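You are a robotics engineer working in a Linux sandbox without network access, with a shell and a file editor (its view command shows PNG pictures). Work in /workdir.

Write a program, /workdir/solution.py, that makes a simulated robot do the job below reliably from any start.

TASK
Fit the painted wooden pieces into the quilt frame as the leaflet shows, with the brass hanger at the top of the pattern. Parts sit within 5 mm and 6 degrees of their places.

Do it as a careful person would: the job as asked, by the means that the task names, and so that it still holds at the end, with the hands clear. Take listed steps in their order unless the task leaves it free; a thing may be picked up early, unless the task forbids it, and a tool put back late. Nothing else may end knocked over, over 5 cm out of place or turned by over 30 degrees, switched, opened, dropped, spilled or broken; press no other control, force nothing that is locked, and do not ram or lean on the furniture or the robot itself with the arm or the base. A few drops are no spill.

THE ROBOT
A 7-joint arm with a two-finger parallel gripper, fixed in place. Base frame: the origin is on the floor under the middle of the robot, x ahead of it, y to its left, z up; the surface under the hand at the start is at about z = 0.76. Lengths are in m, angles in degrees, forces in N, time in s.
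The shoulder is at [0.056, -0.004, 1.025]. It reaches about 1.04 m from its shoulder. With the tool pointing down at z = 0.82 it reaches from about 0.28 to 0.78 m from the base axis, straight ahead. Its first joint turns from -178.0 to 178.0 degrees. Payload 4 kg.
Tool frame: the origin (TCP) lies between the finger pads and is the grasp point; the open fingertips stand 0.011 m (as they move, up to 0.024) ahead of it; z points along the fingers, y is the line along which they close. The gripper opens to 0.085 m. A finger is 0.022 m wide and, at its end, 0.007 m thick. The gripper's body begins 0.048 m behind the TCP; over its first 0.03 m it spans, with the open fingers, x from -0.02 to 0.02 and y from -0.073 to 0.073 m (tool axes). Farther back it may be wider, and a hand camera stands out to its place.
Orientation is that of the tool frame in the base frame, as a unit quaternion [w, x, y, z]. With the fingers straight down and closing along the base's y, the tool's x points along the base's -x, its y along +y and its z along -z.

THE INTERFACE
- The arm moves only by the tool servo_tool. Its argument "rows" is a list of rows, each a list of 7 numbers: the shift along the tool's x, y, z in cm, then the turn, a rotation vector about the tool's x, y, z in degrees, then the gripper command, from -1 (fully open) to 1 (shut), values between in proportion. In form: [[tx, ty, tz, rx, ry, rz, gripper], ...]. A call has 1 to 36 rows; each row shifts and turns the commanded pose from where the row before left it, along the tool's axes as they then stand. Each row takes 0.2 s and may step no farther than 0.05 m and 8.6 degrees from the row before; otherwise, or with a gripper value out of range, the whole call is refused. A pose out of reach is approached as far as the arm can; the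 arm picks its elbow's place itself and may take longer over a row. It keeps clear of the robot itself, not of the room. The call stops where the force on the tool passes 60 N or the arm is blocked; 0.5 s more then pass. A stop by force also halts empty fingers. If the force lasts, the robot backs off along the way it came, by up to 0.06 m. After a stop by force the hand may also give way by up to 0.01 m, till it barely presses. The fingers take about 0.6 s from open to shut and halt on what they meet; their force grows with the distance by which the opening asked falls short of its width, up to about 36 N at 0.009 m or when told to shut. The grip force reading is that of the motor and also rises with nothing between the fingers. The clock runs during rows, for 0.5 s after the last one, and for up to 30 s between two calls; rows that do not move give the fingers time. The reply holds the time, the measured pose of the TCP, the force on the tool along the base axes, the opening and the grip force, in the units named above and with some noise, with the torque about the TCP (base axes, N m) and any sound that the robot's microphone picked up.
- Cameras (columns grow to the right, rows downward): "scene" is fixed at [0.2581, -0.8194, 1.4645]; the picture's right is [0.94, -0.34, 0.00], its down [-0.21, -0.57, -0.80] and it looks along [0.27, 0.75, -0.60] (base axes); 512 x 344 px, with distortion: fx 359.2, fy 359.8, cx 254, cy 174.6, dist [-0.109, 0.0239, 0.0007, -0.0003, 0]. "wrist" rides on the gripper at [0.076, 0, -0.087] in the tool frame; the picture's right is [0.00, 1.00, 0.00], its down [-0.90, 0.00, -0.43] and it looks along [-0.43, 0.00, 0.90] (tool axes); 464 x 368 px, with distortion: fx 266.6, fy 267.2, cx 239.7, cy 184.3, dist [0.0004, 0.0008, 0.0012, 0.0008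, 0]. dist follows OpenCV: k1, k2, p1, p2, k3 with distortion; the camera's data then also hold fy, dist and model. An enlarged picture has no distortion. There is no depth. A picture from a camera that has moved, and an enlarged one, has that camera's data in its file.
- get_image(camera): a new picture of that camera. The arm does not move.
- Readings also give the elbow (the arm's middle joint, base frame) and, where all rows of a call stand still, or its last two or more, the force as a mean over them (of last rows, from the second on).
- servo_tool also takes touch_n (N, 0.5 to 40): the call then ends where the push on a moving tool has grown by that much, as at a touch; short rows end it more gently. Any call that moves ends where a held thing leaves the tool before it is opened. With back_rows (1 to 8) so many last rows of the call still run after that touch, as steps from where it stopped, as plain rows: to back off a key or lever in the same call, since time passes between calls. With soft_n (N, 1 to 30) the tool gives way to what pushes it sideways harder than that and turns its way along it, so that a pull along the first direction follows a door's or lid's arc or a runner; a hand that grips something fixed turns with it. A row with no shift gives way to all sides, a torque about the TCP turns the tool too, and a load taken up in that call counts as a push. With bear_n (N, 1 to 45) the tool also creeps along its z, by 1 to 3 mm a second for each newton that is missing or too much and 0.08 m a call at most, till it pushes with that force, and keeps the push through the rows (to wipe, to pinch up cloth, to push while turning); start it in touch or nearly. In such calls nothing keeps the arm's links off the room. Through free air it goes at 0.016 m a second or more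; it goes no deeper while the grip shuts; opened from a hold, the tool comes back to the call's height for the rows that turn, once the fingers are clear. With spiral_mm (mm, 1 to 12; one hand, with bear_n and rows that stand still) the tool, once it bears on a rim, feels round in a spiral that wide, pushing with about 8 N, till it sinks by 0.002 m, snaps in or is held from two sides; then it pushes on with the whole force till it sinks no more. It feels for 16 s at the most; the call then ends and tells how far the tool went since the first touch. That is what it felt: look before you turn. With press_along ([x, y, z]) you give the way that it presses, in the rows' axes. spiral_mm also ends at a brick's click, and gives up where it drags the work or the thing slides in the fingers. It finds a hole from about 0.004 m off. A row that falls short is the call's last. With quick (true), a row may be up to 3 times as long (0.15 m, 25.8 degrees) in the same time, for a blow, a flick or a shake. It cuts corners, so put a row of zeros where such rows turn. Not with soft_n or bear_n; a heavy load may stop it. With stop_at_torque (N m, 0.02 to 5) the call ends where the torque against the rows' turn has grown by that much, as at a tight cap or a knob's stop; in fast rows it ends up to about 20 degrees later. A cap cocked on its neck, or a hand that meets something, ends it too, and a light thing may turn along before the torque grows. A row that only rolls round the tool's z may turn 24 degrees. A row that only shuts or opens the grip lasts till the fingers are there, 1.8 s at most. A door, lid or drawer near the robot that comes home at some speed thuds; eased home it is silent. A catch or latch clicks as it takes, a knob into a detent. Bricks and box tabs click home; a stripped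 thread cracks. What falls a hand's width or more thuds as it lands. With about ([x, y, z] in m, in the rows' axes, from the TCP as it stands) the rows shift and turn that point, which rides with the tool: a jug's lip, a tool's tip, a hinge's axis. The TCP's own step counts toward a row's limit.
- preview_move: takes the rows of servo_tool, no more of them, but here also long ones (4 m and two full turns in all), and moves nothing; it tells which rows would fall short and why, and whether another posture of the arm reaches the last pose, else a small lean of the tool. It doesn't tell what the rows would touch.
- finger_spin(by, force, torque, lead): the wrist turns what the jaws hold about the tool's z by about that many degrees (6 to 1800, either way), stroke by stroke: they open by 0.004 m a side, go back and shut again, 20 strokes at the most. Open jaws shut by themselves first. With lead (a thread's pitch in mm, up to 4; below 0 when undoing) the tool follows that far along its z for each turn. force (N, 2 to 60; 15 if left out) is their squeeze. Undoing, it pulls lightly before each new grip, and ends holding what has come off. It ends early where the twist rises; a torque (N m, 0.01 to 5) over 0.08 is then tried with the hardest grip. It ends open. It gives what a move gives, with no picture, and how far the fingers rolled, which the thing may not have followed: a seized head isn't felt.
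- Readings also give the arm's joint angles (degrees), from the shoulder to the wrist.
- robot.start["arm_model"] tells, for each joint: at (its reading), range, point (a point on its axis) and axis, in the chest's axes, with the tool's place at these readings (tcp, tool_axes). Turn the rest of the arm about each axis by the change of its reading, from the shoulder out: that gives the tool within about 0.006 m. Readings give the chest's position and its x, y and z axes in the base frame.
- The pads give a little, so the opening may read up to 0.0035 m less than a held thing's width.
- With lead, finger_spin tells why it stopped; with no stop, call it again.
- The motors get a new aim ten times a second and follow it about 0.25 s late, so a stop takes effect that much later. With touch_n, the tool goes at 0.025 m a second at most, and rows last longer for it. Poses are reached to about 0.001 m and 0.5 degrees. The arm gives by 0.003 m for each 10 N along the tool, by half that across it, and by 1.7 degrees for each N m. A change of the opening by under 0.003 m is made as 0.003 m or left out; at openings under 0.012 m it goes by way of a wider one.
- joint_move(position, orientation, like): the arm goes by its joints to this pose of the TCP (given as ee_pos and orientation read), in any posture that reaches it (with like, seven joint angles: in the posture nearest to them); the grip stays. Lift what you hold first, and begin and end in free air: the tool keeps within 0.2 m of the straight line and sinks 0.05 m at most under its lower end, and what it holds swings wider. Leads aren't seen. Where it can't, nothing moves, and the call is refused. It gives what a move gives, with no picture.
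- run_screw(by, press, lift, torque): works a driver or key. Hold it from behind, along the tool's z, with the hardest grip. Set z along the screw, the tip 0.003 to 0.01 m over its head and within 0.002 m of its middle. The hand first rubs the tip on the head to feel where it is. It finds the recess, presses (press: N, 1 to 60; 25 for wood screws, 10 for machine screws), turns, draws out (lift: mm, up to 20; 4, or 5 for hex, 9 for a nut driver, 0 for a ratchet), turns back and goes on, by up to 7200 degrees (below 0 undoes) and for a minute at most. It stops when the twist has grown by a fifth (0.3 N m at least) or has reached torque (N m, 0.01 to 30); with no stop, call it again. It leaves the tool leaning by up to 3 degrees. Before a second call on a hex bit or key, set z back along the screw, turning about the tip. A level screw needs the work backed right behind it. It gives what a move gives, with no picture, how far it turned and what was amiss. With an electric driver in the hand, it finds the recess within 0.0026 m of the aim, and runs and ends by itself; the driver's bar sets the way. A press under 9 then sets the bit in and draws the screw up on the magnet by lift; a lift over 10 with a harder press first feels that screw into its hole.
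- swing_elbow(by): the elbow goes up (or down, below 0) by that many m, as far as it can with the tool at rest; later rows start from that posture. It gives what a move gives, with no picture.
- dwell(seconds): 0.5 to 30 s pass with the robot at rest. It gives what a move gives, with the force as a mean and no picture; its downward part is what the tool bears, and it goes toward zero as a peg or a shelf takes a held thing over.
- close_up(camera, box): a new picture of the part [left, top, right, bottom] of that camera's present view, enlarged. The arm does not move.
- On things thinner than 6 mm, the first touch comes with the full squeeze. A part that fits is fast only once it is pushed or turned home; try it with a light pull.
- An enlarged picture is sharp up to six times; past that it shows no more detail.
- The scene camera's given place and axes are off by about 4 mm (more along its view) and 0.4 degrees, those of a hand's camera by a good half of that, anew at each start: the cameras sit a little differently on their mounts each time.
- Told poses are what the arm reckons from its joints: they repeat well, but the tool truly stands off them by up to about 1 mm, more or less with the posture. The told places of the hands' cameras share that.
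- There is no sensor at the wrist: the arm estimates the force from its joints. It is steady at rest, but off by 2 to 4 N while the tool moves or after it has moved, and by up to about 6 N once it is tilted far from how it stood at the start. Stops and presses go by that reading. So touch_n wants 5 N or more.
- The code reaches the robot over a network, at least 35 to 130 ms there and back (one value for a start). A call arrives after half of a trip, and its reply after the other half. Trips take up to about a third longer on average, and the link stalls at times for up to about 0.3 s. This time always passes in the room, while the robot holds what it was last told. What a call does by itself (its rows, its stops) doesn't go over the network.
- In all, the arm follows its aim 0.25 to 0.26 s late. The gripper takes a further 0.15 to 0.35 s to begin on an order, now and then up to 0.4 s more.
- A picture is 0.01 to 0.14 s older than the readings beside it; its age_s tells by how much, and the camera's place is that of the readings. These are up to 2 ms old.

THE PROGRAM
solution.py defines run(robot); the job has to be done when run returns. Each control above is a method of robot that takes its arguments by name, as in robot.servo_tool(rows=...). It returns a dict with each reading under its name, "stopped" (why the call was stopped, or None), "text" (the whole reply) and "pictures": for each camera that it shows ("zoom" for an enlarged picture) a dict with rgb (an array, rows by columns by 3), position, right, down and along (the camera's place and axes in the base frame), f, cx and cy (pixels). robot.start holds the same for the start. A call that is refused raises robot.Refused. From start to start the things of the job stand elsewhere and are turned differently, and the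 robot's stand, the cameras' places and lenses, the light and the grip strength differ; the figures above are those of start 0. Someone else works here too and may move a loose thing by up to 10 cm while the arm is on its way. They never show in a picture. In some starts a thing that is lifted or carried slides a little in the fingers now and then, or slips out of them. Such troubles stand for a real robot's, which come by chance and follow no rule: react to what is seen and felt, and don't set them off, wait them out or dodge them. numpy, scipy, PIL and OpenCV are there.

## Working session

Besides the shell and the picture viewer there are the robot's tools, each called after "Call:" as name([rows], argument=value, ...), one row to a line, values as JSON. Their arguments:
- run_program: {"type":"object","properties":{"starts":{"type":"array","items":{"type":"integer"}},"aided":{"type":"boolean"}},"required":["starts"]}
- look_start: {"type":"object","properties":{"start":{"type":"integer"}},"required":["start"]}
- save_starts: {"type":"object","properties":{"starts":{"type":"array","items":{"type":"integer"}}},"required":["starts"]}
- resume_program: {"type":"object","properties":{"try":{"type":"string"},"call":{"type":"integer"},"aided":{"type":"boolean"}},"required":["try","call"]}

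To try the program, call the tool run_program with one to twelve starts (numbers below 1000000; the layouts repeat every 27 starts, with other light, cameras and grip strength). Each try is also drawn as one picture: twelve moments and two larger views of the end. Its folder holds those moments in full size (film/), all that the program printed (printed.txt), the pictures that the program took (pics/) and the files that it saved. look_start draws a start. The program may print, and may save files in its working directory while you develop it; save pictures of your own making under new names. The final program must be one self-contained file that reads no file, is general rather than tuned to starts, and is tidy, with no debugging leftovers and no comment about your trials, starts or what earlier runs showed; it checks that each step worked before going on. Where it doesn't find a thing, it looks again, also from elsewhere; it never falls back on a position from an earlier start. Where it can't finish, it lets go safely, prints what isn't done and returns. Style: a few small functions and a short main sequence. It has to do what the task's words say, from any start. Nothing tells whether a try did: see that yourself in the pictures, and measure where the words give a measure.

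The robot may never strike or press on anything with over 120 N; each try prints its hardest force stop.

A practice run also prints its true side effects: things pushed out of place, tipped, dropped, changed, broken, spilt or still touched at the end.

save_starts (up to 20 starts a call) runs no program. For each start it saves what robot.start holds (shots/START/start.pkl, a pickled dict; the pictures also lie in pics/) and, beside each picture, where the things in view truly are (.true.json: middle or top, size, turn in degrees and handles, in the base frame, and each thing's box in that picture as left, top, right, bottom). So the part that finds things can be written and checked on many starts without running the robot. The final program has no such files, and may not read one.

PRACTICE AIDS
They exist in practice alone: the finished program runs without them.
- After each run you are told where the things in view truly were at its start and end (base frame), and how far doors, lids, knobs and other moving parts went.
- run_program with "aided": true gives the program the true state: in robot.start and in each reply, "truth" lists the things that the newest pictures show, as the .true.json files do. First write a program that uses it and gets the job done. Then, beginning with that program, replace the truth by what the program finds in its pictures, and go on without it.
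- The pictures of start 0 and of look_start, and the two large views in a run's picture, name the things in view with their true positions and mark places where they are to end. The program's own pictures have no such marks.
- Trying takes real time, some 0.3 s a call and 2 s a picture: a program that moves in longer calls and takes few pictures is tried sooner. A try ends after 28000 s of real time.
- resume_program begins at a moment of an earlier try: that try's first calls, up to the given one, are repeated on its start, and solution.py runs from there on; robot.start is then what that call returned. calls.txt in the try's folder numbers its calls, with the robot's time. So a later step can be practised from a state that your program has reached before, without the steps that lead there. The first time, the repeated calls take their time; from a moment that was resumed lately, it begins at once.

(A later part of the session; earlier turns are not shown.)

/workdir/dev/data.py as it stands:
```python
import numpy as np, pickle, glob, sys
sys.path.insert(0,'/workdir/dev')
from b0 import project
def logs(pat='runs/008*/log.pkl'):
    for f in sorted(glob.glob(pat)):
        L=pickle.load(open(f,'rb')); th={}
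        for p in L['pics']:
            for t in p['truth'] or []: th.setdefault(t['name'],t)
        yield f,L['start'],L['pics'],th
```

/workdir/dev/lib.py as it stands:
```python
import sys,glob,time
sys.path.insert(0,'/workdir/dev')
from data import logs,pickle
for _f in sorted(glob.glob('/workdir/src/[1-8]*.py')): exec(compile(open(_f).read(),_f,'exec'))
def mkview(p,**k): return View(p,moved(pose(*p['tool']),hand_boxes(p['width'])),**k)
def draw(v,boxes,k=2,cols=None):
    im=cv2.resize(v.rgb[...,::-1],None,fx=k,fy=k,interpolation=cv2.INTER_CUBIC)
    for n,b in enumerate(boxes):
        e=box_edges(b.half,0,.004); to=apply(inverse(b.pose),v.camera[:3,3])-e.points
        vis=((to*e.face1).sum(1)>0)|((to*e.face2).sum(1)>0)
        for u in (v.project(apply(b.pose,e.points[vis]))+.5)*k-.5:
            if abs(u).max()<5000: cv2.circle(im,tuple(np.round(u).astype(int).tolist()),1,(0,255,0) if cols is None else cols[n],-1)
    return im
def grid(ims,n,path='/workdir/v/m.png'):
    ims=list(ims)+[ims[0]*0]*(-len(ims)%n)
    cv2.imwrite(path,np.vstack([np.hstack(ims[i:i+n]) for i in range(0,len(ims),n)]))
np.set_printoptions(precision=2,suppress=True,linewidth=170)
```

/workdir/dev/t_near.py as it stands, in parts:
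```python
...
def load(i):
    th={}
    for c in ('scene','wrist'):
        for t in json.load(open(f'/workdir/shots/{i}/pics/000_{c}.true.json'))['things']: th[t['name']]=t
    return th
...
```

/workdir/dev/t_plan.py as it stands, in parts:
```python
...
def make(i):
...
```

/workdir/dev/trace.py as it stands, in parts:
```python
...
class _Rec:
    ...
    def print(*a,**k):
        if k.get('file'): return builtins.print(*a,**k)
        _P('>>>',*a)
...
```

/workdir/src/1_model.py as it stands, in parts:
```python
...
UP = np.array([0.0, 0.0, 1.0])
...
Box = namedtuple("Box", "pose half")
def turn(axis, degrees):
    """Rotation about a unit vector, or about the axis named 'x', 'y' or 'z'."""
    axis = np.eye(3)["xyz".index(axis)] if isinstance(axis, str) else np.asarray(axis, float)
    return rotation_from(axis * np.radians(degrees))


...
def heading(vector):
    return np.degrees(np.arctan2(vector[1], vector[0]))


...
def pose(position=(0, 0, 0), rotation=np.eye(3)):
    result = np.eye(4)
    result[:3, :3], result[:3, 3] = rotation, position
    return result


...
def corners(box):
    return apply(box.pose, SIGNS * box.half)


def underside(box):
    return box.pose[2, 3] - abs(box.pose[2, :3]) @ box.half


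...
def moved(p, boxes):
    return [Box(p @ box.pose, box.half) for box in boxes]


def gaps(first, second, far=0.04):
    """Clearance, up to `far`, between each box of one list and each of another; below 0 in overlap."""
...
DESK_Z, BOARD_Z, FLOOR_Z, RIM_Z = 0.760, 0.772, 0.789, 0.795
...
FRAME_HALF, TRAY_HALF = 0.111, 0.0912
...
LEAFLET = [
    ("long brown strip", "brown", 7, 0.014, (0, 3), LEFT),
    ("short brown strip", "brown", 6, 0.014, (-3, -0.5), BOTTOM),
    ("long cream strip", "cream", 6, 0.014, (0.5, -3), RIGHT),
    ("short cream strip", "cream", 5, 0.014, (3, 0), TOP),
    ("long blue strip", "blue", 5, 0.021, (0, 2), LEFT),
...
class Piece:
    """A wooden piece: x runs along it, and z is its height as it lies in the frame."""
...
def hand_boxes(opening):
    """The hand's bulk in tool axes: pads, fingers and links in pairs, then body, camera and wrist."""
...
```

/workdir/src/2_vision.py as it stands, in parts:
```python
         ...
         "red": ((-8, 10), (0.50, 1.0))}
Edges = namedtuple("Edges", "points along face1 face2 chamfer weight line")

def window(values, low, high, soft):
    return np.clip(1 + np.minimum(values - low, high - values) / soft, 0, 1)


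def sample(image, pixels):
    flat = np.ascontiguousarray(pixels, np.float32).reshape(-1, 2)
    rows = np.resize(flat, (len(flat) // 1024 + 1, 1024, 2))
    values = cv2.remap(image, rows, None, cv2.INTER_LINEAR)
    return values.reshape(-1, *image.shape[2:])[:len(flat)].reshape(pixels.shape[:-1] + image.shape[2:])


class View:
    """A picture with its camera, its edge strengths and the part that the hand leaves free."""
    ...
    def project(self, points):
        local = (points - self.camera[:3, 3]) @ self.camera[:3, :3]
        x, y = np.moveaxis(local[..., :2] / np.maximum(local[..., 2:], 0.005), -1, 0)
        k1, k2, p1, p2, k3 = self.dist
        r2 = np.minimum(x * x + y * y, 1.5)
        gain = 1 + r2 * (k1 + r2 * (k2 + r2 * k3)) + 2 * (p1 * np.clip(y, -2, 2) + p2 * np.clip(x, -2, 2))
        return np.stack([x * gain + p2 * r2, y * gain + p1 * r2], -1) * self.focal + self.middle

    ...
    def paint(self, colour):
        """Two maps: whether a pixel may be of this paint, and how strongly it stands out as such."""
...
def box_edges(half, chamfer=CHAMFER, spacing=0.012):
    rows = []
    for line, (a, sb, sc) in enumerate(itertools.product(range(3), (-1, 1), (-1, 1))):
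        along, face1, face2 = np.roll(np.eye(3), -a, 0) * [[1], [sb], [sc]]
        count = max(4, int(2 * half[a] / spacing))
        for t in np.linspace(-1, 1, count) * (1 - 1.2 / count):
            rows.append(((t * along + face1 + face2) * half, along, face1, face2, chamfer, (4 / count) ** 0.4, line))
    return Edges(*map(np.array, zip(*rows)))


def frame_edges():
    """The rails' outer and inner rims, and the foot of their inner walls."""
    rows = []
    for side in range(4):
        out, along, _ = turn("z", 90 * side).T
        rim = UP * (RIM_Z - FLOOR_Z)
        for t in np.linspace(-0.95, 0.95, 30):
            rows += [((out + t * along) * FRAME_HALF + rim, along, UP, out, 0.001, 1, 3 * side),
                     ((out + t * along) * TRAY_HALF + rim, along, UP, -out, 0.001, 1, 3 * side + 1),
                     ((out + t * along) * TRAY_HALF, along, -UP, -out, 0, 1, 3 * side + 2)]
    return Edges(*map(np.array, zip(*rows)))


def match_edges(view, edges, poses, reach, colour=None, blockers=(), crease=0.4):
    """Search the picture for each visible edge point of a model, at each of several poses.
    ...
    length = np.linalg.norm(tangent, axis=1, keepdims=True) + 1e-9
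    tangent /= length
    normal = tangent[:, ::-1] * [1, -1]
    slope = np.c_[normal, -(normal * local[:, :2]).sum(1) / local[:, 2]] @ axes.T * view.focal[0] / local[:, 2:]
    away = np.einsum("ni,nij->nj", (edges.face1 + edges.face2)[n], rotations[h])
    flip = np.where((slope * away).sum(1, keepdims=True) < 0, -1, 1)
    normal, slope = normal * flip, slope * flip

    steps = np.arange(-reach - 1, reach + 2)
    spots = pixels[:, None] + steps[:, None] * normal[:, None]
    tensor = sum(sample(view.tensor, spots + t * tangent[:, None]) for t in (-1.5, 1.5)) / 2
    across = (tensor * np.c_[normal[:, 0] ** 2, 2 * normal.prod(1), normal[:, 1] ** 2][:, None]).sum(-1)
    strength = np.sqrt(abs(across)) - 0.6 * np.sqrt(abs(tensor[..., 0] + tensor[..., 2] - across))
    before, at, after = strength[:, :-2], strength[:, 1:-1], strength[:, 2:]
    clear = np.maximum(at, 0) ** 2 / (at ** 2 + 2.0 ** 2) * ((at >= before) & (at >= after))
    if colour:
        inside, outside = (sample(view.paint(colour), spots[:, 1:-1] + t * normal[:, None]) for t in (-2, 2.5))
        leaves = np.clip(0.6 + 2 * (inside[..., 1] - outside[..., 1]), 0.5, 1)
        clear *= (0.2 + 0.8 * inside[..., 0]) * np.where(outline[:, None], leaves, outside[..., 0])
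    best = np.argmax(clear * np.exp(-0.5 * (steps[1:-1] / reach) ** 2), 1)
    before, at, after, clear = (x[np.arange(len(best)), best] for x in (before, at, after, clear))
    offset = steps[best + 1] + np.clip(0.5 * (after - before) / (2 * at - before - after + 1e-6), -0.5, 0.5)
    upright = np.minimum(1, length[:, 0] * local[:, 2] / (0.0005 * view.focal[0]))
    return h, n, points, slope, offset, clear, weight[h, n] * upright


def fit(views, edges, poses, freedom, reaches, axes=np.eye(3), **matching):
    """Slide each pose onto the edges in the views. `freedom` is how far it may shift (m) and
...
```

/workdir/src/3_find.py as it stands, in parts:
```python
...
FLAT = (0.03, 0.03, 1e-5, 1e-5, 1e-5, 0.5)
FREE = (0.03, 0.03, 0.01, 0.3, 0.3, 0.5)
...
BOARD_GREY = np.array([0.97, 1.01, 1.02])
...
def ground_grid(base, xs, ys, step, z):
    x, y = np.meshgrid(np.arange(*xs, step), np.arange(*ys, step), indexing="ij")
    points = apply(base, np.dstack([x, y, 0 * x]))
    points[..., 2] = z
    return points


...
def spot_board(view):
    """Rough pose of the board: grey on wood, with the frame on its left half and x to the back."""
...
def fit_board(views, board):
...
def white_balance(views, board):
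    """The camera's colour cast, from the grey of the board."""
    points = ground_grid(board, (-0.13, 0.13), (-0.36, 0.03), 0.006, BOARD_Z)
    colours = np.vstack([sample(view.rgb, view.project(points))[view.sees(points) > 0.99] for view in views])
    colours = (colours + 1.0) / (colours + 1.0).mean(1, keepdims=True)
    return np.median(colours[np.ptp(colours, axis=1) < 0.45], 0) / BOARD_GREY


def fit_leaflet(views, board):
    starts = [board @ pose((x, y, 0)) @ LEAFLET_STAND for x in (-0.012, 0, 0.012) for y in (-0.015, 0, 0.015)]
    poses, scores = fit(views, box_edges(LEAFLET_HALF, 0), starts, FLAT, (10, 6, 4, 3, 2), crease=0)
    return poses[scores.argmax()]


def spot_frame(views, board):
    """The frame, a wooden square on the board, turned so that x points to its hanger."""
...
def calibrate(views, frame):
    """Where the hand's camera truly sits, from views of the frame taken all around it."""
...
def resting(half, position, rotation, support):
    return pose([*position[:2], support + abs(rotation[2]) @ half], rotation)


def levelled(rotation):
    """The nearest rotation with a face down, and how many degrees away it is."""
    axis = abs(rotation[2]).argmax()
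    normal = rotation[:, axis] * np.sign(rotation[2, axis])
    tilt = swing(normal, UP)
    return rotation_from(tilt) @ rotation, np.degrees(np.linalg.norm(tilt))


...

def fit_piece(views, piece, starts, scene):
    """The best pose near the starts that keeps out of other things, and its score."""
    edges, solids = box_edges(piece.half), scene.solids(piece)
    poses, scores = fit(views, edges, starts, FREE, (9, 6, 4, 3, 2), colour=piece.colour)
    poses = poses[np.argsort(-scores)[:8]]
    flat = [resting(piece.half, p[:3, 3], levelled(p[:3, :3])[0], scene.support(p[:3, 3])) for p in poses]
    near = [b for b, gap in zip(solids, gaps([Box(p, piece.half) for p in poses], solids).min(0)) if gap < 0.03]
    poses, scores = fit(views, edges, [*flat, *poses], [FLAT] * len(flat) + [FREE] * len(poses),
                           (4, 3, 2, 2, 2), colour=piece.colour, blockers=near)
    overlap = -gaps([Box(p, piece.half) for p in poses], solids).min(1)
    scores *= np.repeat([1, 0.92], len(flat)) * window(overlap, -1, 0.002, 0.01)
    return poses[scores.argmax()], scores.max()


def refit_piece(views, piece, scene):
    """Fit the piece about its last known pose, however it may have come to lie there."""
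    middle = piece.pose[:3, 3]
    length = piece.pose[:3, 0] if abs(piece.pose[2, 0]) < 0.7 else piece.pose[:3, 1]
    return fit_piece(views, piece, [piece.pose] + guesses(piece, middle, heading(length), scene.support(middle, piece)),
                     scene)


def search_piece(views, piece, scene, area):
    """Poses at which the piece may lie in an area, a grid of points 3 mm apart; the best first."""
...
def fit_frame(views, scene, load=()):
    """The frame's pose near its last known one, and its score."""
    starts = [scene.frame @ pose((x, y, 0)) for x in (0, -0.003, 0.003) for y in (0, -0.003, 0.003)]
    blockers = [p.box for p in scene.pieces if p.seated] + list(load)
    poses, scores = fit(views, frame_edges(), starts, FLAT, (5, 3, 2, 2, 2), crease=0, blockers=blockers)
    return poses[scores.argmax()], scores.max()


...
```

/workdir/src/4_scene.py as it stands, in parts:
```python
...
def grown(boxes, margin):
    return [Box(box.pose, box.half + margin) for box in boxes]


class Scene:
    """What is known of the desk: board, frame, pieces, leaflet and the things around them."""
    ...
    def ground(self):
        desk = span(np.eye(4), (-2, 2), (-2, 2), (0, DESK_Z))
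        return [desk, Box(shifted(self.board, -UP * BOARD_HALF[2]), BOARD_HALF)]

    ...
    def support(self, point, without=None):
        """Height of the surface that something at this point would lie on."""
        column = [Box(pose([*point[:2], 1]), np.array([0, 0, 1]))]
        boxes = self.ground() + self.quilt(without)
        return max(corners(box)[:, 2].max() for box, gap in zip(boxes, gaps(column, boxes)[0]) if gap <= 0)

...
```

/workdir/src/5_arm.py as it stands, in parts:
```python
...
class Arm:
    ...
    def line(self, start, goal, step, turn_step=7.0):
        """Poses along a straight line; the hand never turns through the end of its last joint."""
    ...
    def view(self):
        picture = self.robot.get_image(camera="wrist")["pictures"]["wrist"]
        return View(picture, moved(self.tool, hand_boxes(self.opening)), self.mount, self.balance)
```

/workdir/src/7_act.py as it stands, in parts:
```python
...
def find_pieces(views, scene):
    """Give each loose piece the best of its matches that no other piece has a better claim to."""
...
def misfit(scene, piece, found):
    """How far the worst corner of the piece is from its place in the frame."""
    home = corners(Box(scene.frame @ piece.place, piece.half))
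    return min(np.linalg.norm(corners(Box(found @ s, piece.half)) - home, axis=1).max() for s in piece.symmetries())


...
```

View /workdir/runs/013_start0/film.png

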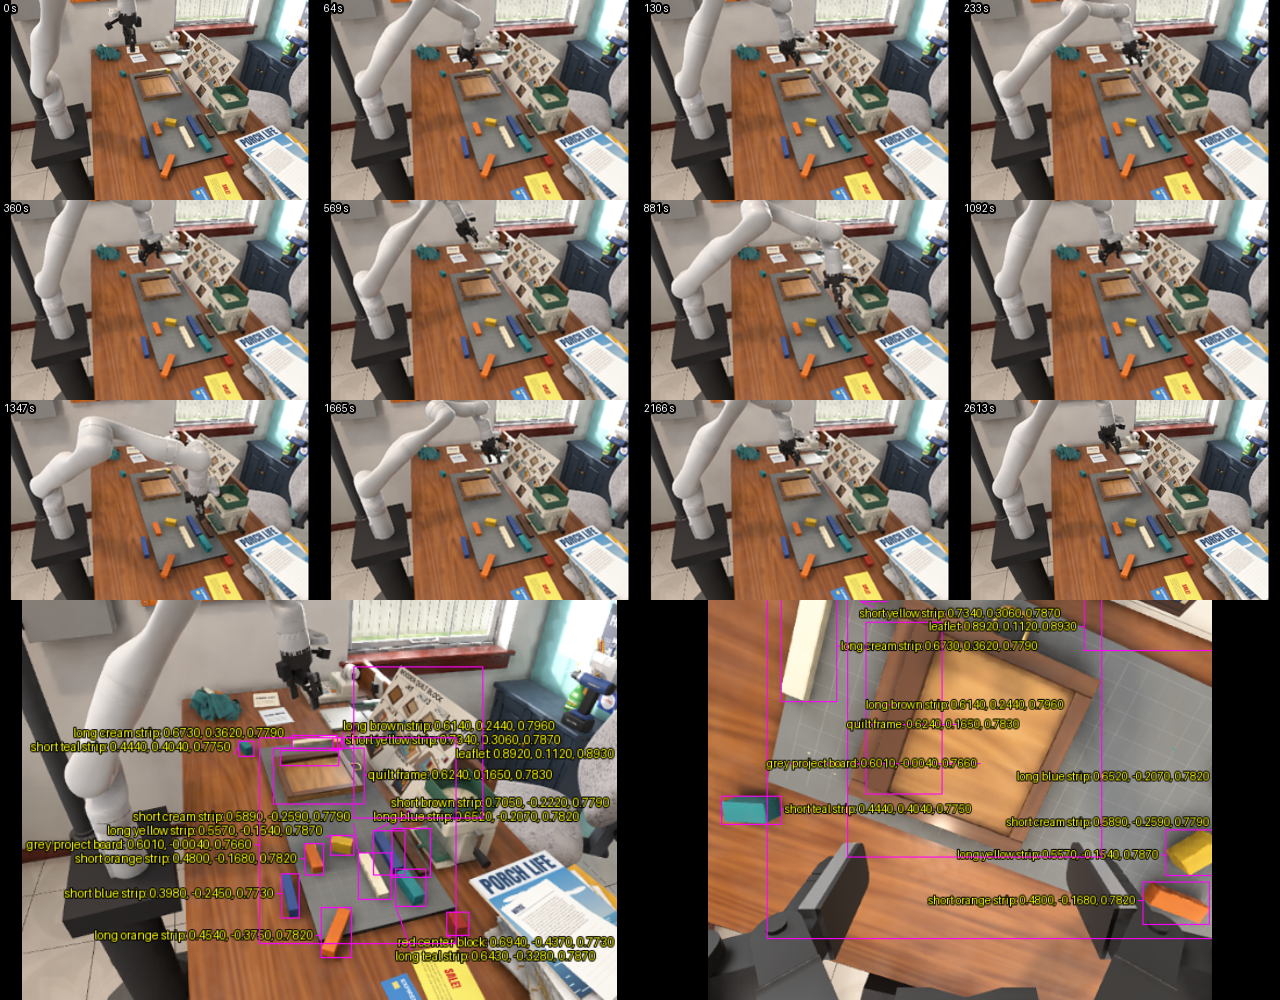

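```bash
cd /workdir
cat > dev/rec.py <<'E'
from lib import *
def load_rec(run):
    f=glob.glob(f'/workdir/runs/{run}*/rec.pkl')[0]; start,rec=pickle.load(open(f,'rb'))
    truth={t['name']:t for t in start.get('truth') or []}; last=start; out={}
    for i,(n,k,q) in enumerate(rec,1):
        if 'ee_pos' in q: last=q
        for t in q.get('truth') or []: truth[t['name']]=t
        if n=='get_image':
            w,x,y,z=last['orientation']; tool=pose(last['ee_pos'],Rotation.from_quat([x,y,z,w]).as_matrix())
            out[i]=(q['pictures']['wrist'],tool,last['gripper_width'],dict(truth))
    return start,rec,out
def view_of(item,mount=np.eye(4),balance=np.ones(3)):
    p,tool,w,_=item; p={**p,'rgb':cv2.imdecode(p['rgb'],1)}
    return View(p,moved(tool,hand_boxes(w)),mount,balance)
E
cat > /tmp/a.py <<'E'
import sys; sys.path.insert(0,'/workdir/dev')
from rec import *
start,rec,P=load_rec('013')
print(list(P)[:30])
ims=[cv2.resize(view_of(P[i]).rgb[...,::-1],None,fx=1.4,fy=1.4,interpolation=cv2.INTER_CUBIC) for i in (27,29,44,57,60,62)]
grid(ims,3)
E
python3 /tmp/a.py
```

```text
[3, 5, 7, 9, 12, 15, 17, 19, 21, 23, 25, 27, 29, 31, 33, 37, 44, 57, 60, 62, 64, 66, 68, 70, 72, 74, 76, 78, 80, 82]
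```

View /workdir/v/m.png

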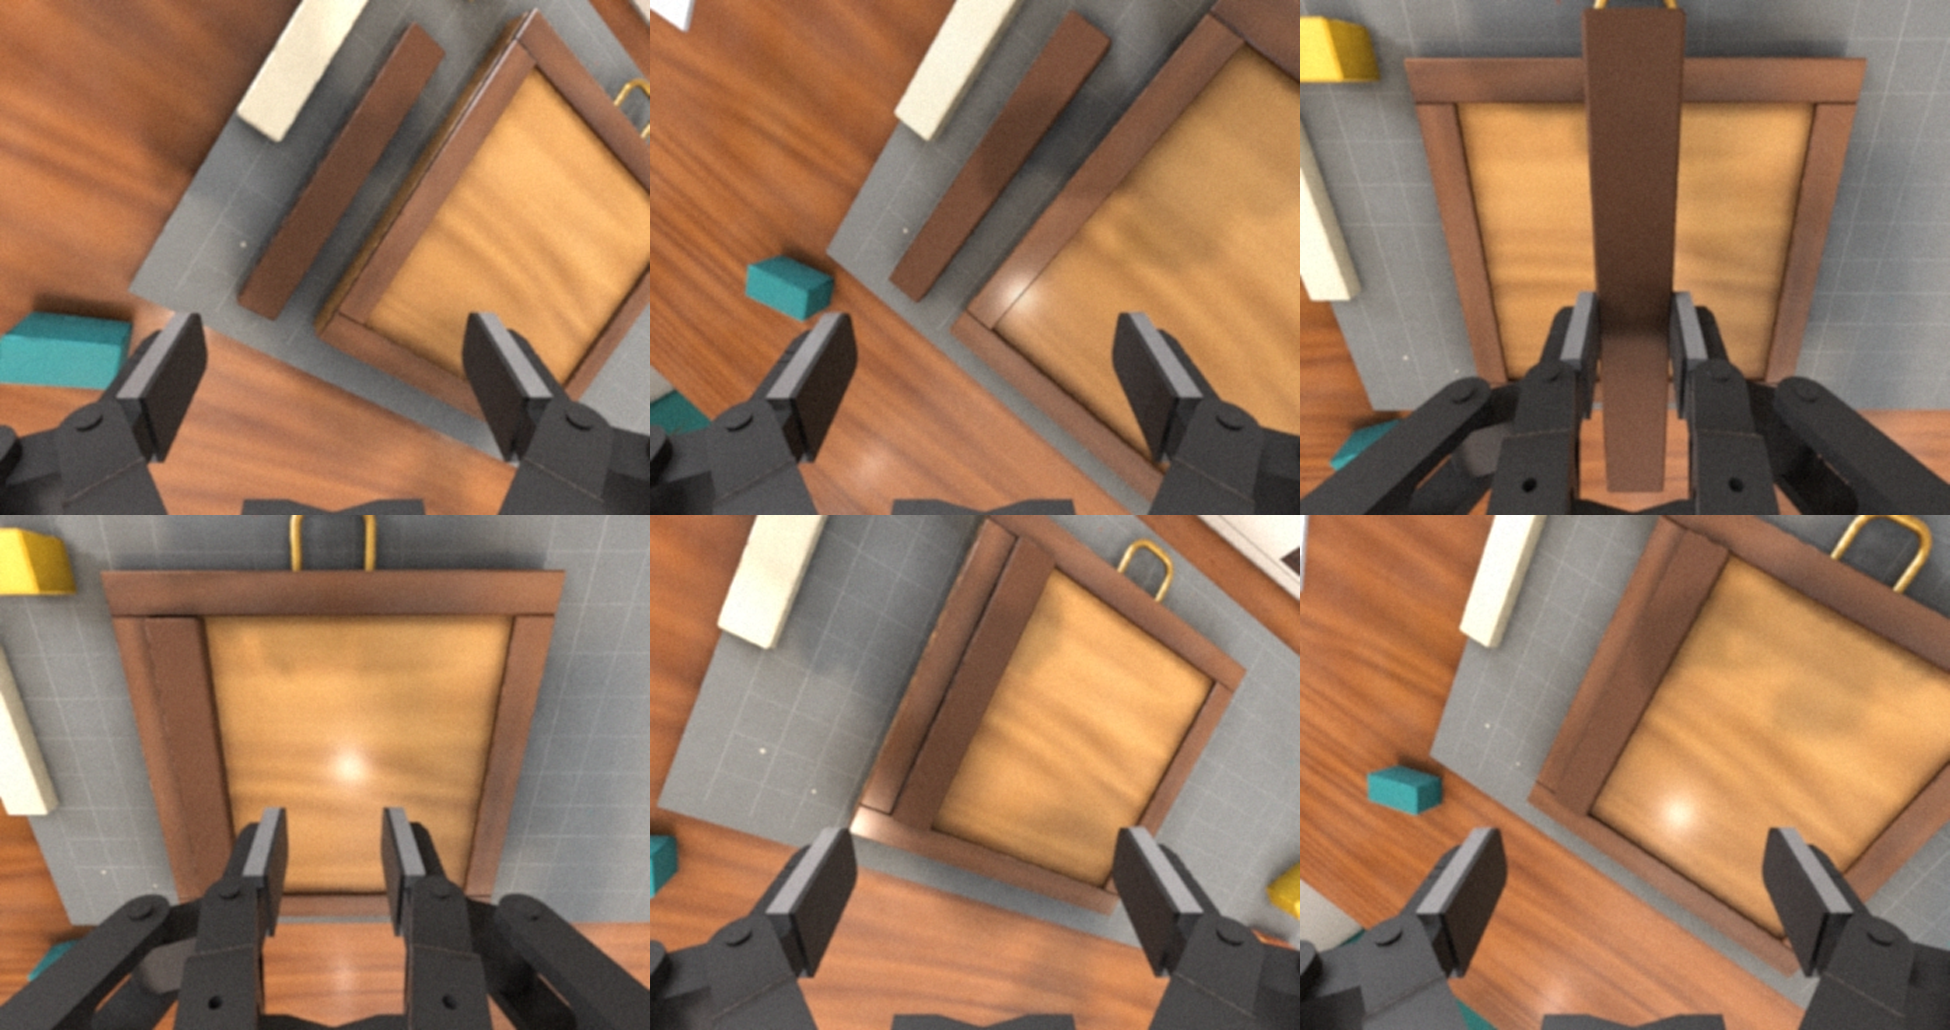

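```bash
cd /workdir && cat >> dev/rec.py <<'E'
PIECES={r[0]:r for r in LEAFLET}
def true_pose(p,t,ground=None):
    tilt=min(t['tilt'],180-t['tilt']); c=np.array(t['centre']); best=None
    for ax in 'xy':
      for s in (1,-1):
        for dy in (0,90) if p.half[0]<.015 else (0,):
            P=pose(c,turn('z',t['yaw']+dy)@turn(ax,s*tilt)); b=Box(P,p.half)
            e=abs(underside(b)-t['foot_top_z'][0])+(max(0,-gaps([b],ground).min()) if ground else 0)
            if best is None or e<best[0]-1e-6: best=(e,P)
    return best[1]
def show(v,p,P,k=4,pad=25,**m):
    e=box_edges(p.half); h,n,pts,slope,off,clear,w=match_edges(v,e,P[None],2,colour=p.colour,**m)
    u=v.project(corners(Box(P,p.half))); c=(u.min(0)+u.max(0))/2; r=int(np.ptp(u,axis=0).max()/2+pad); k=600/(2*r)
    M=np.array([[k,0,300-k*c[0]],[0,k,300-k*c[1]]]); im=cv2.warpAffine(v.rgb[...,::-1],M,(600,600),flags=cv2.INTER_CUBIC)
    for q,cl,o in zip(v.project(pts),clear,off):
        s=cl*np.exp(-.5*(o/.8)**2); cv2.circle(im,tuple((M@[*q,1]).round().astype(int).tolist()),2,(0,int(255*min(1,2*s)),int(255*min(1,2-2*s))),-1)
    for l in np.unique(e.line[n]):
        m_=e.line[n]==l; print('   line',l,'w',w[m_].sum().round(1),'clear',clear[m_].mean().round(2),'off',np.median(off[m_]).round(2))
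    return im
E
cat > /tmp/a.py <<'E'
import sys; sys.path.insert(0,'/workdir/dev')
from rec import *
start,rec,P=load_rec('013')
mount=pose([.0009,.0005,-.001]); bal=np.array([1.023,1.002,.976])/BOARD_GREY
p=Piece(*LEAFLET[0]); ims=[]
for i in (27,29,57):
    v=view_of(P[i],mount,bal); T=true_pose(p,P[i][3][p.name]); T=resting(p.half,T[:3,3],T[:3,:3],BOARD_Z if i<50 else FLOOR_Z)
    Q,s=fit([v],box_edges(p.half),[T],FLAT,(4,3,2,2,2),colour=p.colour); print(i,s,(Q[0]-T)[:3,3]*1e3)
    ims.append(show(v,p,Q[0]))
    u=v.project(T[:3,3]+UP*.007).round().astype(int); print(v.rgb[u[1]-2:u[1]+3,u[0]-2:u[0]+3].mean((0,1)),v.paint('brown')[u[1],u[0]])
for i in (27,29,57): ims.append(cv2.resize(np.uint8(255*view_of(P[i],mount,bal).paint('brown')[...,[0,1,1]]),(600,600)))
grid(ims,3)
E
python3 /tmp/a.py
```

```text
27 [0.31] [ 0.18 -2.09 -0.  ]
   line 1 w 8.8 clear 0.55 off -2.0
   line 2 w 8.8 clear 0.79 off -0.63
   line 3 w 3.5 clear 0.16 off -2.5
   line 6 w 4.0 clear 0.87 off -0.45
   line 7 w 4.0 clear 0.85 off -0.52
   line 9 w 2.9 clear 0.78 off -0.08
   line 11 w 4.0 clear 0.7 off -0.01
[101.84  68.64  52.16] [1. 1.]
29 [0.52] [ 0.65 -0.31 -0.  ]
   line 0 w 8.8 clear 0.55 off -1.5
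   line 1 w 3.5 clear 0.25 off 0.25
   line 3 w 8.8 clear 0.83 off -0.32
   line 6 w 4.0 clear 0.88 off -0.37
   line 7 w 4.0 clear 0.84 off -0.15
   line 8 w 4.0 clear 0.83 off -0.05
   line 10 w 2.2 clear 0.85 off -0.09
[106.12  70.24  52.48] [1. 1.]
57 [0.26] [ 1.33 -0.17  0.  ]
   line 0 w 5.9 clear 0.86 off -0.08
   line 1 w 2.4 clear 0.74 off 0.67
   line 3 w 7.1 clear 0.12 off -0.12
   line 5 w 4.0 clear 0.57 off -0.02
   line 7 w 1.6 clear 0.95 off -1.3
   line 10 w 1.1 clear 0.74 off 1.07
   line 11 w 3.6 clear 0.73 off 0.22
[132.28  87.84  63.6 ] [1.   0.78]
```

View /workdir/v/m.png

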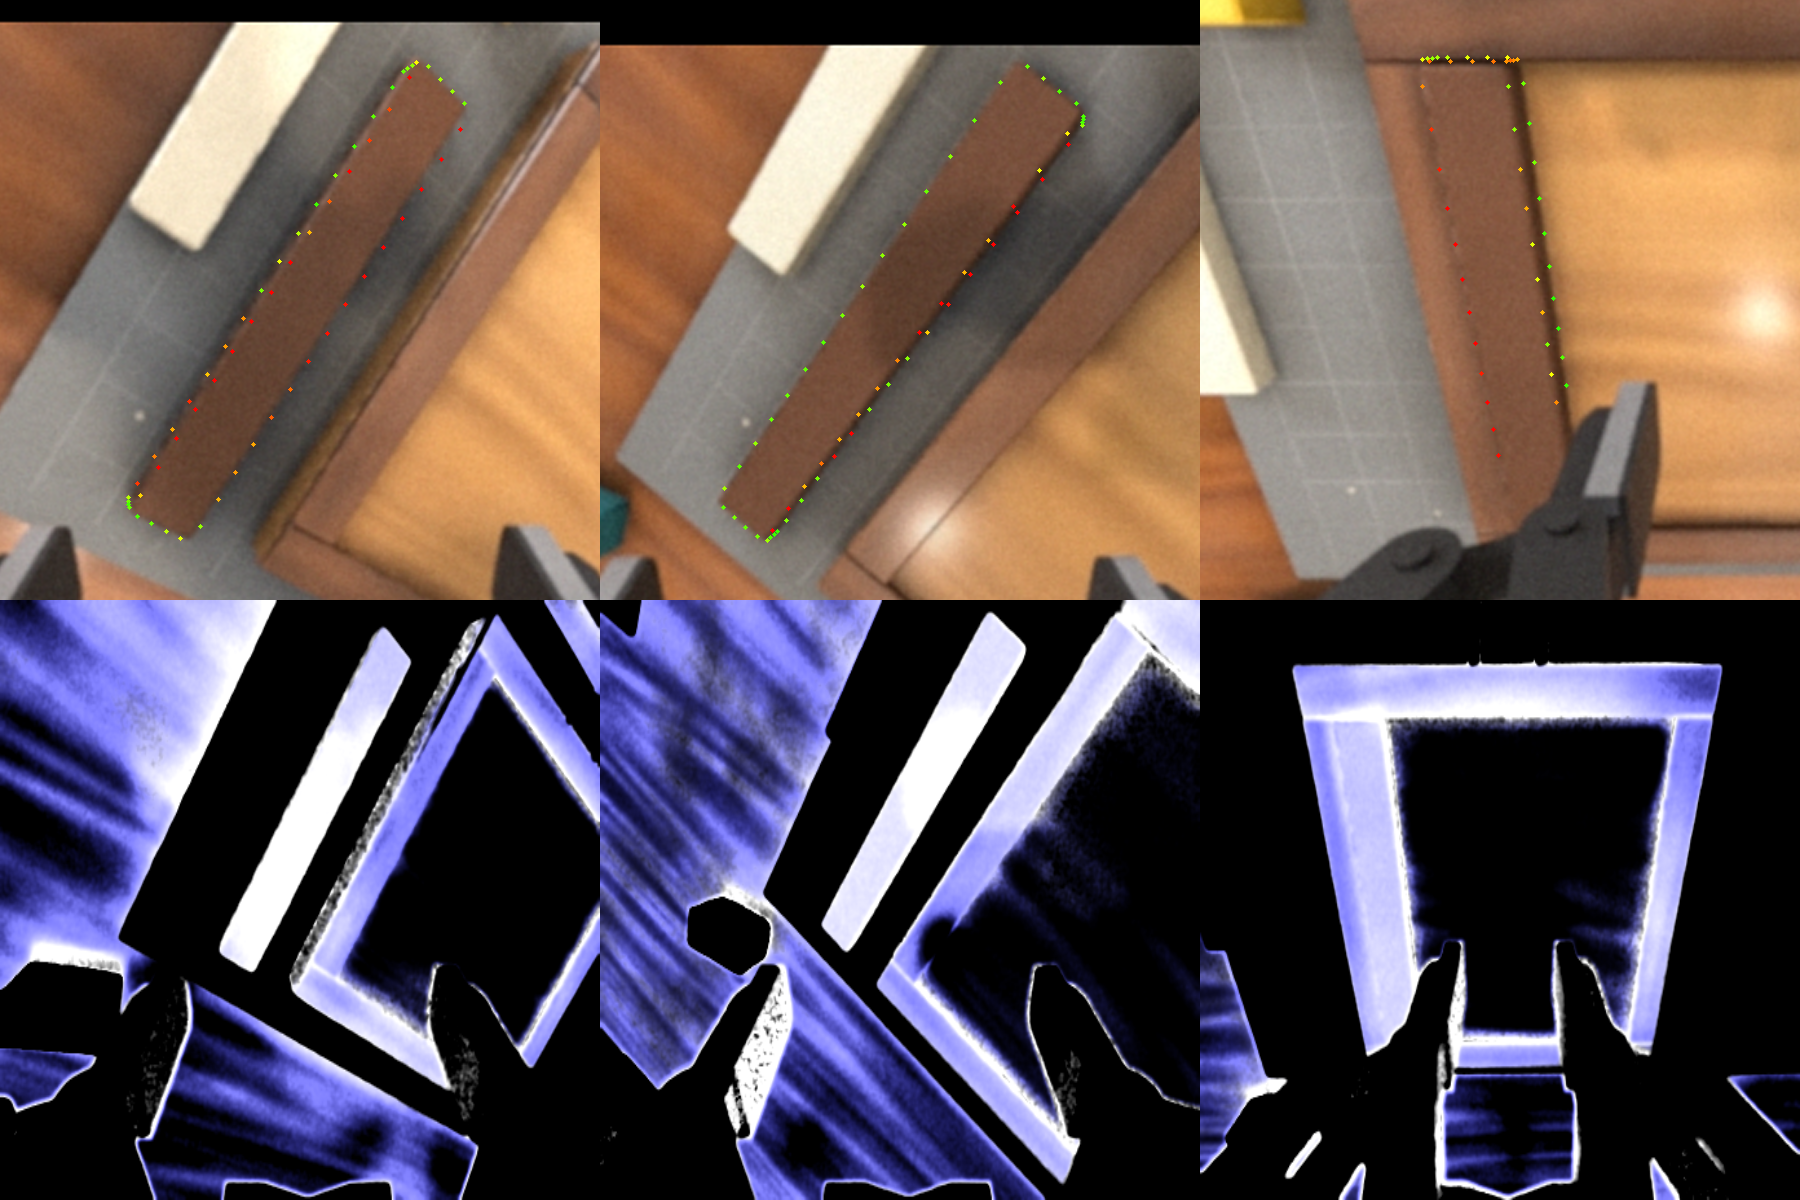

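```bash
cd /workdir && python3 - <<'E'
import re
p='src/2_vision.py'; s=open(p).read()
s=s.replace('''Edges = namedtuple("Edges", "points along face1 face2 chamfer weight line")''','''Edges = namedtuple("Edges", "points along face1 face2 widths chamfer weight line")''')
s=s.replace('''        count = max(4, int(2 * half[a] / spacing))
        for t in np.linspace(-1, 1, count) * (1 - 1.2 / count):
            rows.append(((t * along + face1 + face2) * half, along, face1, face2, chamfer, (4 / count) ** 0.4, line))
''','''        count, widths = max(4, int(2 * half[a] / spacing)), 2 * abs(np.array([face2, face1])) @ half
        for t in np.linspace(-1, 1, count) * (1 - 1.2 / count):
            point = (t * along + face1 + face2) * half
            rows.append((point, along, face1, face2, widths, chamfer, (4 / count) ** 0.4, line))
''')
s=s.replace('''            rows += [((out + t * along) * FRAME_HALF + rim, along, UP, out, 0.001, 1, 3 * side),
                     ((out + t * along) * TRAY_HALF + rim, along, UP, -out, 0.001, 1, 3 * side + 1),
                     ((out + t * along) * TRAY_HALF, along, -UP, -out, 0, 1, 3 * side + 2)]''','''            rows += [((out + t * along) * FRAME_HALF + rim, along, UP, out, (1, 1), 0.001, 1, 3 * side),
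                     ((out + t * along) * TRAY_HALF + rim, along, UP, -out, (1, 1), 0.001, 1, 3 * side + 1),
                     ((out + t * along) * TRAY_HALF, along, -UP, -out, (1, 1), 0, 1, 3 * side + 2)]''')
s=s.replace('''    steps = np.arange(-reach - 1, reach + 2)
    spots = pixels[:, None] + steps[:, None] * normal[:, None]
''','''    # The two edges of a face that is seen nearly edge-on merge into one, anywhere between them.
    widths = edges.widths[n] * abs(np.einsum("nki,nij,nj->nk", np.stack([edges.face2, edges.face1], 1)[n],
                                             rotations[h], slope))
    narrow = np.where(np.c_[front1[h, n], front2[h, n]], widths, np.inf).min(1)
    slack = np.where(narrow < THIN, narrow / 2, 0)
    weight = weight[h, n] * (outline | (narrow >= THIN))

    steps = np.arange(-reach - 2, reach + 3)
    spots = pixels[:, None] + (steps - slack[:, None])[..., None] * normal[:, None]
''')
s=s.replace('''        inside, outside = (sample(view.paint(colour), spots[:, 1:-1] + t * normal[:, None]) for t in (-2, 2.5))
''','''        inside, outside = (sample(view.paint(colour), spots[:, 1:-1] + (t[:, None] * normal)[:, None])
                           for t in (-2 - slack, 2.5 + slack))
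''')
s=s.replace('''    best = np.argmax(clear * np.exp(-0.5 * (steps[1:-1] / reach) ** 2), 1)
''','''    best = np.argmax(clear * np.exp(-0.5 * (steps[1:-1] / (reach + slack[:, None])) ** 2), 1)
''')
s=s.replace('''    upright = np.minimum(1, length[:, 0] * local[:, 2] / (0.0005 * view.focal[0]))
    return h, n, points, slope, offset, clear, weight[h, n] * upright
''','''    offset -= 0.7 * np.clip(offset, -slack, slack)
    upright = np.minimum(1, length[:, 0] * local[:, 2] / (0.0005 * view.focal[0]))
    return h, n, points, slope, offset, clear, weight * upright
''')
s=s.replace('''Edges = namedtuple''','''THIN = 4.5
Edges = namedtuple''')
open(p,'w').write(s)

p='src/3_find.py'; s=open(p).read()
old=s[s.index('def fit_piece('):s.index('def refit_piece(')]
new='''def steadiness(piece, poses, solids):
    """Whether the piece could rest in each of these poses: in no solid, and on two if it leans."""
    nearest = np.sort(gaps([Box(p, piece.half) for p in poses], solids), axis=1)
    leans = np.array([levelled(p[:3, :3])[1] > 0.5 for p in poses])
    propped = 0.5 + 0.42 * window(nearest[:, 1], -1, 0.002, 0.004)
    return window(nearest[:, 0], -0.002, 0.002, 0.008) * np.where(leans, propped, 1)


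def fit_piece(views, piece, starts, scene):
    """The best pose near the starts in which the piece can rest, and its score."""
    edges, solids = box_edges(piece.half), scene.solids(piece)
    poses, scores = fit(views, edges, starts, FREE, (9, 6, 4, 3, 2), colour=piece.colour)
    poses = [starts[0], *poses[np.argsort(-scores)[:8]]]
    flat = [resting(piece.half, p[:3, 3], levelled(p[:3, :3])[0], scene.support(p[:3, 3], piece)) for p in poses]
    near = [b for b, gap in zip(solids, gaps([Box(p, piece.half) for p in poses], solids).min(0)) if gap < 0.03]
    poses, scores = fit(views, edges, flat + poses, [FLAT] * len(flat) + [FREE] * len(poses),
                        (4, 3, 2, 2, 2), colour=piece.colour, blockers=near)
    scores *= steadiness(piece, poses, solids)
    return poses[scores.argmax()], scores.max()


'''
s=s.replace(old,new)
s=s.replace("blockers = [p.box for p in scene.pieces if p.seated] + list(load)","blockers = grown([p.box for p in scene.pieces if p.seated] + list(load), 0.003)")
open(p,'w').write(s)
E
cat > /tmp/a.py <<'E'
import sys; sys.path.insert(0,'/workdir/dev')
from rec import *
from t_plan import make
start,rec,P=load_rec('013')
mount=pose([.0009,.0005,-.001]); bal=np.array([1.023,1.002,.976])/BOARD_GREY
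arm,sc=make(0); p=sc.pieces[0]
V=lambda *I:[view_of(P[i],mount,bal) for i in I]
sc.frame=fit_frame(V(21,23,25),sc)[0]
def rep(I,p):
    T=true_pose(p,P[I[0]][3][p.name],sc.ground()); p.pose=T
    Q,s=refit_piece(V(*I),p,sc); print(I,p.name,round(s,2),(Q-T)[:3,3]*1e3,levelled(Q[:3,:3])[1].round(1),round(misfit(sc,p,Q)*1e3,1))
for I in ((27,29),(31,33),(37,),(57,),(60,62)): rep(I,p)
p.seated=True; print(fit_frame(V(57),sc)[1]); p.seated=False; p.pose=true_pose(p,P[3][3][p.name])
vs=V(3,5,7,9,12,15,17,19)
for q in sc.pieces:
    T=q.pose; area=ground_grid(sc.board, (-0.33, 0.28), (-0.58, 0.58), 0.003, BOARD_Z + 0.01)
    r=search_piece(vs,q,sc,area); print(q.name,[round(s,2) for _,s in r],(r[0][0]-T)[:3,3]*1e3,levelled(r[0][0][:3,:3])[1].round(1))
E
python3 /tmp/a.py
```

```text
(27, 29) long brown strip 0.46 [ 0.55 -0.52 -0.  ] 0.0 78.0
(31, 33) long brown strip 0.45 [ 0.23 -0.55 -0.  ] 0.0 78.0
(37,) long brown strip 0.63 [ 0.52 -0.37 -0.  ] 0.0 78.1
(57,) long brown strip 0.27 [ 2.12 -0.28 -0.  ] 0.0 2.0
(60, 62) long brown strip 0.22 [-1.11 -0.28 -0.  ] 0.0 1.5
0.7485210388877808
long brown strip [np.float64(0.71), np.float64(0.71), np.float64(0.25), np.float64(0.0), np.float64(0.0)] [-0.18 -0.1  -0.92] 0.4
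short brown strip [np.float64(0.62), np.float64(0.23), np.float64(0.0), np.float64(0.0), np.float64(0.0)] [-0.7 -0.1 -0. ] 0.0
long cream strip [np.float64(0.7), np.float64(0.31), np.float64(0.24), np.float64(0.0), np.float64(0.0)] [-0.76  0.39  0.  ] 0.0
short cream strip [np.float64(0.53), np.float64(0.34), np.float64(0.13), np.float64(0.0), np.float64(0.0)] [-0.56 -0.    0.  ] 0.0
long blue strip [np.float64(0.75), np.float64(0.72), np.float64(0.29), np.float64(0.0), np.float64(0.0)] [-0.81  0.11  0.  ] 0.0
short blue strip [np.float64(0.58), np.float64(0.0), np.float64(0.0), np.float64(0.0), np.float64(0.0)] [-0.37 -0.77 -0.  ] 0.0
long orange strip [np.float64(0.75), np.float64(0.59), np.float64(0.0), np.float64(0.0), np.float64(0.0)] [-0.26  0.16 -0.  ] 0.0
short orange strip [np.float64(0.82), np.float64(0.8), np.float64(0.0), np.float64(0.0), np.float64(0.0)] [ 0.46 -0.27  0.28] 0.4
long teal strip [np.float64(0.4), np.float64(0.22), np.float64(0.21), np.float64(0.0), np.float64(0.0)] [-0.02  0.34  0.  ] 0.0
short teal strip [np.float64(0.56), np.float64(0.56), np.float64(0.0), np.float64(0.0), np.float64(0.0)] [ 0.02 -0.3   0.  ] 0.0
long yellow strip [np.float64(0.79), np.float64(0.79), np.float64(0.79), np.float64(0.0), np.float64(0.0)] [-0.32  0.28  0.  ] 0.0
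short yellow strip [np.float64(0.81), np.float64(0.12), np.float64(0.09), np.float64(0.0), np.float64(0.0)] [-0.34 -0.02 -0.  ] 0.0
red center block [np.float64(0.73), np.float64(0.73), np.float64(0.21), np.float64(0.12), np.float64(0.11)] [-0.41 -0.47 -0.  ] 0.0
```

```bash
cd /workdir && cat dev/data.py dev/t_find.py && ls runs | tr '\n' ' ' && python3 -c "
import sys; sys.path.insert(0,'dev')
from lib import *
for f,s,L,th in logs('/workdir/runs/008*/log.pkl'):
    print(f,[p['tag'] for p in L]); break
"
```

```text
import numpy as np, pickle, glob, sys
sys.path.insert(0,'/workdir/dev')
from b0 import project
def logs(pat='runs/008*/log.pkl'):
    for f in sorted(glob.glob(pat)):
        L=pickle.load(open(f,'rb')); th={}
        for p in L['pics']:
            for t in p['truth'] or []: th.setdefault(t['name'],t)
        yield f,L['start'],L['pics'],th
from lib import *
def describe(P,half):
    R=P[:3,:3]; lev,tilt=levelled(R); t=np.degrees(np.arccos(min(1,abs(R[2,2]))))
    return t
def cmp(p,P,t):
    if P is None: return 'NONE',True
    d=(P[:3,3]-t['centre'])*1e3; tl=describe(P,p.half); tt=min(t['tilt'],180-t['tilt'])
    dy=wrap(heading(P[:3,0])-t['yaw'],90 if p.half[0]<.015 else 180)
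    bad=abs(d).max()>4 or abs(tl-tt)>7 or (abs(dy)>5 and abs(P[2,0])<.7)
    return f"d{d.round(1)} yaw{dy:.0f} tilt {tl:.0f}/{tt}",bad
if __name__=='__main__':
  ims=[]
  for f,s,L,th in logs():
    t0=time.time()
    board=spot_board(View(s['pictures']['scene']))
    V=[mkview(p) for p in L if p['tag']=='survey']
    board=fit_board(V,board); b=th['grey project board']
    sc=Scene(board); sc.frame,fs=spot_frame(V,board); fr=th['quilt frame']
    print(f,'board',(board[:2,3]-b['centre'][:2])*1e3,round(heading(board[:,0])-b['yaw']-90,1),'frame',(apply(sc.frame,[.017,0,0])[:2]-fr['centre'][:2])*1e3,round(heading(sc.frame[:,0])-fr['yaw']-90,1),round(fs,2),np.array([brass_beyond(V,sc.frame@pose(rotation=turn('z',a))) for a in (0,90,180,270)]))
    area=ground_grid(board,(-.36,.3),(-.58,.58),.003,.78); S=[]
    for p in sc.pieces:
        P,score=search_piece(V,p,sc,area); p.pose=P; S.append(score)
        txt,bad=cmp(p,P,th[p.name])
        if bad: print('   survey',p.name,round(score,2),txt)
    print('   scores',np.array(S),round(time.time()-t0,1))
    for p in sc.pieces:
        W=[mkview(q) for q in L if q['tag']==p.name]
        if not W or p.pose is None: continue
        P,score=fit_piece(W,p,[p.pose]+guesses(p,p.pose[:3,3],heading(p.pose[:,0]),sc.support(p.pose[:3,3])),sc)
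        txt,bad=cmp(p,P,th[p.name])
        if bad or len(sys.argv)>1: print('   close',p.name,round(score,2),txt,'BAD'*int(bad))
002_start1 004_start0 005_start0 007_start0 008_start1 008_start10 008_start11 008_start15 008_start20 008_start23 008_start26 008_start3 008_start8 009_start0 010_start0 011_start0 012_start20 012_start9 013_start0 /workdir/runs/008_start1/log.pkl ['survey', 'survey', 'survey', 'survey', 'survey', 'survey', 'frame', 'frame', 'frame', 'long yellow strip', 'long yellow strip', 'long teal strip', 'long teal strip', 'short blue strip', 'short blue strip', 'short orange strip', 'short orange strip', 'short teal strip', 'short teal strip']
```

```bash
cd /workdir && cat > dev/t_find.py <<'E'
from rec import *
def cmp(p,P,t):
    if P is None: return 'NONE',True
    d=(P[:3,3]-t['centre'])*1e3; tl=np.degrees(np.arccos(min(1,abs(P[2,2])))); tt=min(t['tilt'],180-t['tilt'])
    per=90 if p.half[0]<.015 else 180; dy=(heading(P[:3,0])-t['yaw']+per/2)%per-per/2
    bad=abs(d).max()>3 or abs(tl-tt)>5 or (abs(dy)>5 and abs(P[2,0])<.7)
    return f"d{d.round(1)} yaw{dy:.0f} tilt {tl:.0f}/{tt}",bad
if __name__=='__main__':
  for f,s,L,th in logs('/workdir/runs/008*/log.pkl'):
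    t0=time.time()
    board=spot_board(View(s['pictures']['scene']))
    V=[mkview(p) for p in L if p['tag']=='survey']; F=[mkview(p) for p in L if p['tag']=='frame']
    board=fit_board(V,board); bal=white_balance(V,board)
    for v in V+F: v.balance=bal
    sc=Scene(board); sc.frame,fs=spot_frame(V,board); mount=calibrate(F,sc.frame)
    for v in V+F: v.camera=v.told@mount
    sc.frame=fit_frame(F,sc)[0]; sc.board=fit_board(V,board); sc.leaflet=fit_leaflet(V,sc.board)
    find_pieces(V,sc)
    print(f[18:-8],'bal',bal*BOARD_GREY,round(time.time()-t0,1))
    S=[]
    for p in sc.pieces:
        txt,bad=cmp(p,p.pose,th[p.name]); S.append(0 if p.pose is None else fit_piece(V,p,[p.pose],sc)[1])
        if bad: print('   survey',p.name,round(S[-1],2),txt)
    print('   scores',np.array(S))
    for p in sc.pieces:
        W=[mkview(q,mount=mount,balance=bal) for q in L if q['tag']==p.name]
        if not W or p.pose is None: continue
        P,score=refit_piece(W,p,sc); txt,bad=cmp(p,P,th[p.name])
        if bad or score<.5: print('   close',p.name,round(score,2),txt,'BAD'*int(bad))
E
python3 dev/t_find.py
```

```text
start1 bal [0.97 1.   1.02] 9.3
   scores [0.75 0.72 0.76 0.81 0.69 0.55 0.81 0.68 0.78 0.65 0.77 0.8  0.79]
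start10 bal [0.99 1.01 1.  ] 9.0
   survey long cream strip 0.44 d[-1.1 -0.8 -0.5] yaw1 tilt 16/21
   scores [0.49 0.58 0.44 0.66 0.45 0.6  0.6  0.48 0.55 0.7  0.54 0.64 0.63]
   close long cream strip 0.49 d[-1.8 -0.1  0.4] yaw0 tilt 19/21 
start11 bal [0.98 1.03 0.99] 8.5
   scores [0.73 0.53 0.85 0.81 0.63 0.54 0.79 0.73 0.5  0.74 0.57 0.83 0.79]
start15 bal [0.98 1.   1.02] 9.1
   survey long brown strip 0 NONE
   survey short brown strip 0.67 d[-196.8  511.8   -0. ] yaw90 tilt 0/0
   survey long cream strip 0.35 d[ 103.4 -599.5    3. ] yaw74 tilt 0/22
   survey short cream strip 0.75 d[-93.1 592.7  -4. ] yaw-74 tilt 17/0
   survey short orange strip 0 NONE
   survey short teal strip 0 NONE
   scores [0.   0.67 0.35 0.75 0.5  0.51 0.7  0.   0.45 0.   0.63 0.46 0.59]
   close long cream strip 0.0 d[ 103.4 -599.5    3. ] yaw74 tilt 0/22 BAD
   close short yellow strip 0.62 d[-0.9 -0.  -0.2] yaw15 tilt 90/90 BAD
start20 bal [0.95 1.01 1.04] 9.3
   survey long brown strip 0.21 d[ 214.9 -190.9   -4.2] yaw-89 tilt 33/0
   survey short brown strip 0.71 d[-191.   512.9    0. ] yaw-90 tilt 0/0
   survey short teal strip 0 NONE
   scores [0.21 0.71 0.73 0.8  0.62 0.54 0.75 0.77 0.74 0.   0.85 0.53 0.76]
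start23 bal [0.94 1.01 1.05] 9.1
   survey short teal strip 0 NONE
   scores [0.59 0.66 0.7  0.73 0.76 0.8  0.76 0.55 0.63 0.   0.74 0.61 0.71]
start26 bal [1.01 1.01 0.98] 9.6
   survey long cream strip 0.48 d[ 1.4 -6.1  1. ] yaw2 tilt 0/21
   survey short orange strip 0 NONE
   scores [0.58 0.67 0.48 0.67 0.73 0.74 0.72 0.   0.72 0.71 0.64 0.56 0.58]
start3 bal [1.   1.02 0.99] 9.5
   scores [0.5  0.71 0.8  0.75 0.79 0.74 0.68 0.71 0.5  0.55 0.83 0.5  0.73]
   close short yellow strip 0.47 d[ 0.8  1.3 -0.2] yaw-36 tilt 90/90 
start8 bal [0.99 1.01 1.  ] 8.1
   survey short cream strip 0.17 d[  4.9 979.3  -6. ] yaw6 tilt 0/38
   scores [0.6  0.73 0.74 0.17 0.82 0.78 0.82 0.56 0.71 0.76 0.85 0.84 0.67]
   close short cream strip 0.0 d[  4.9 979.3  -6. ] yaw6 tilt 0/38 BAD
```

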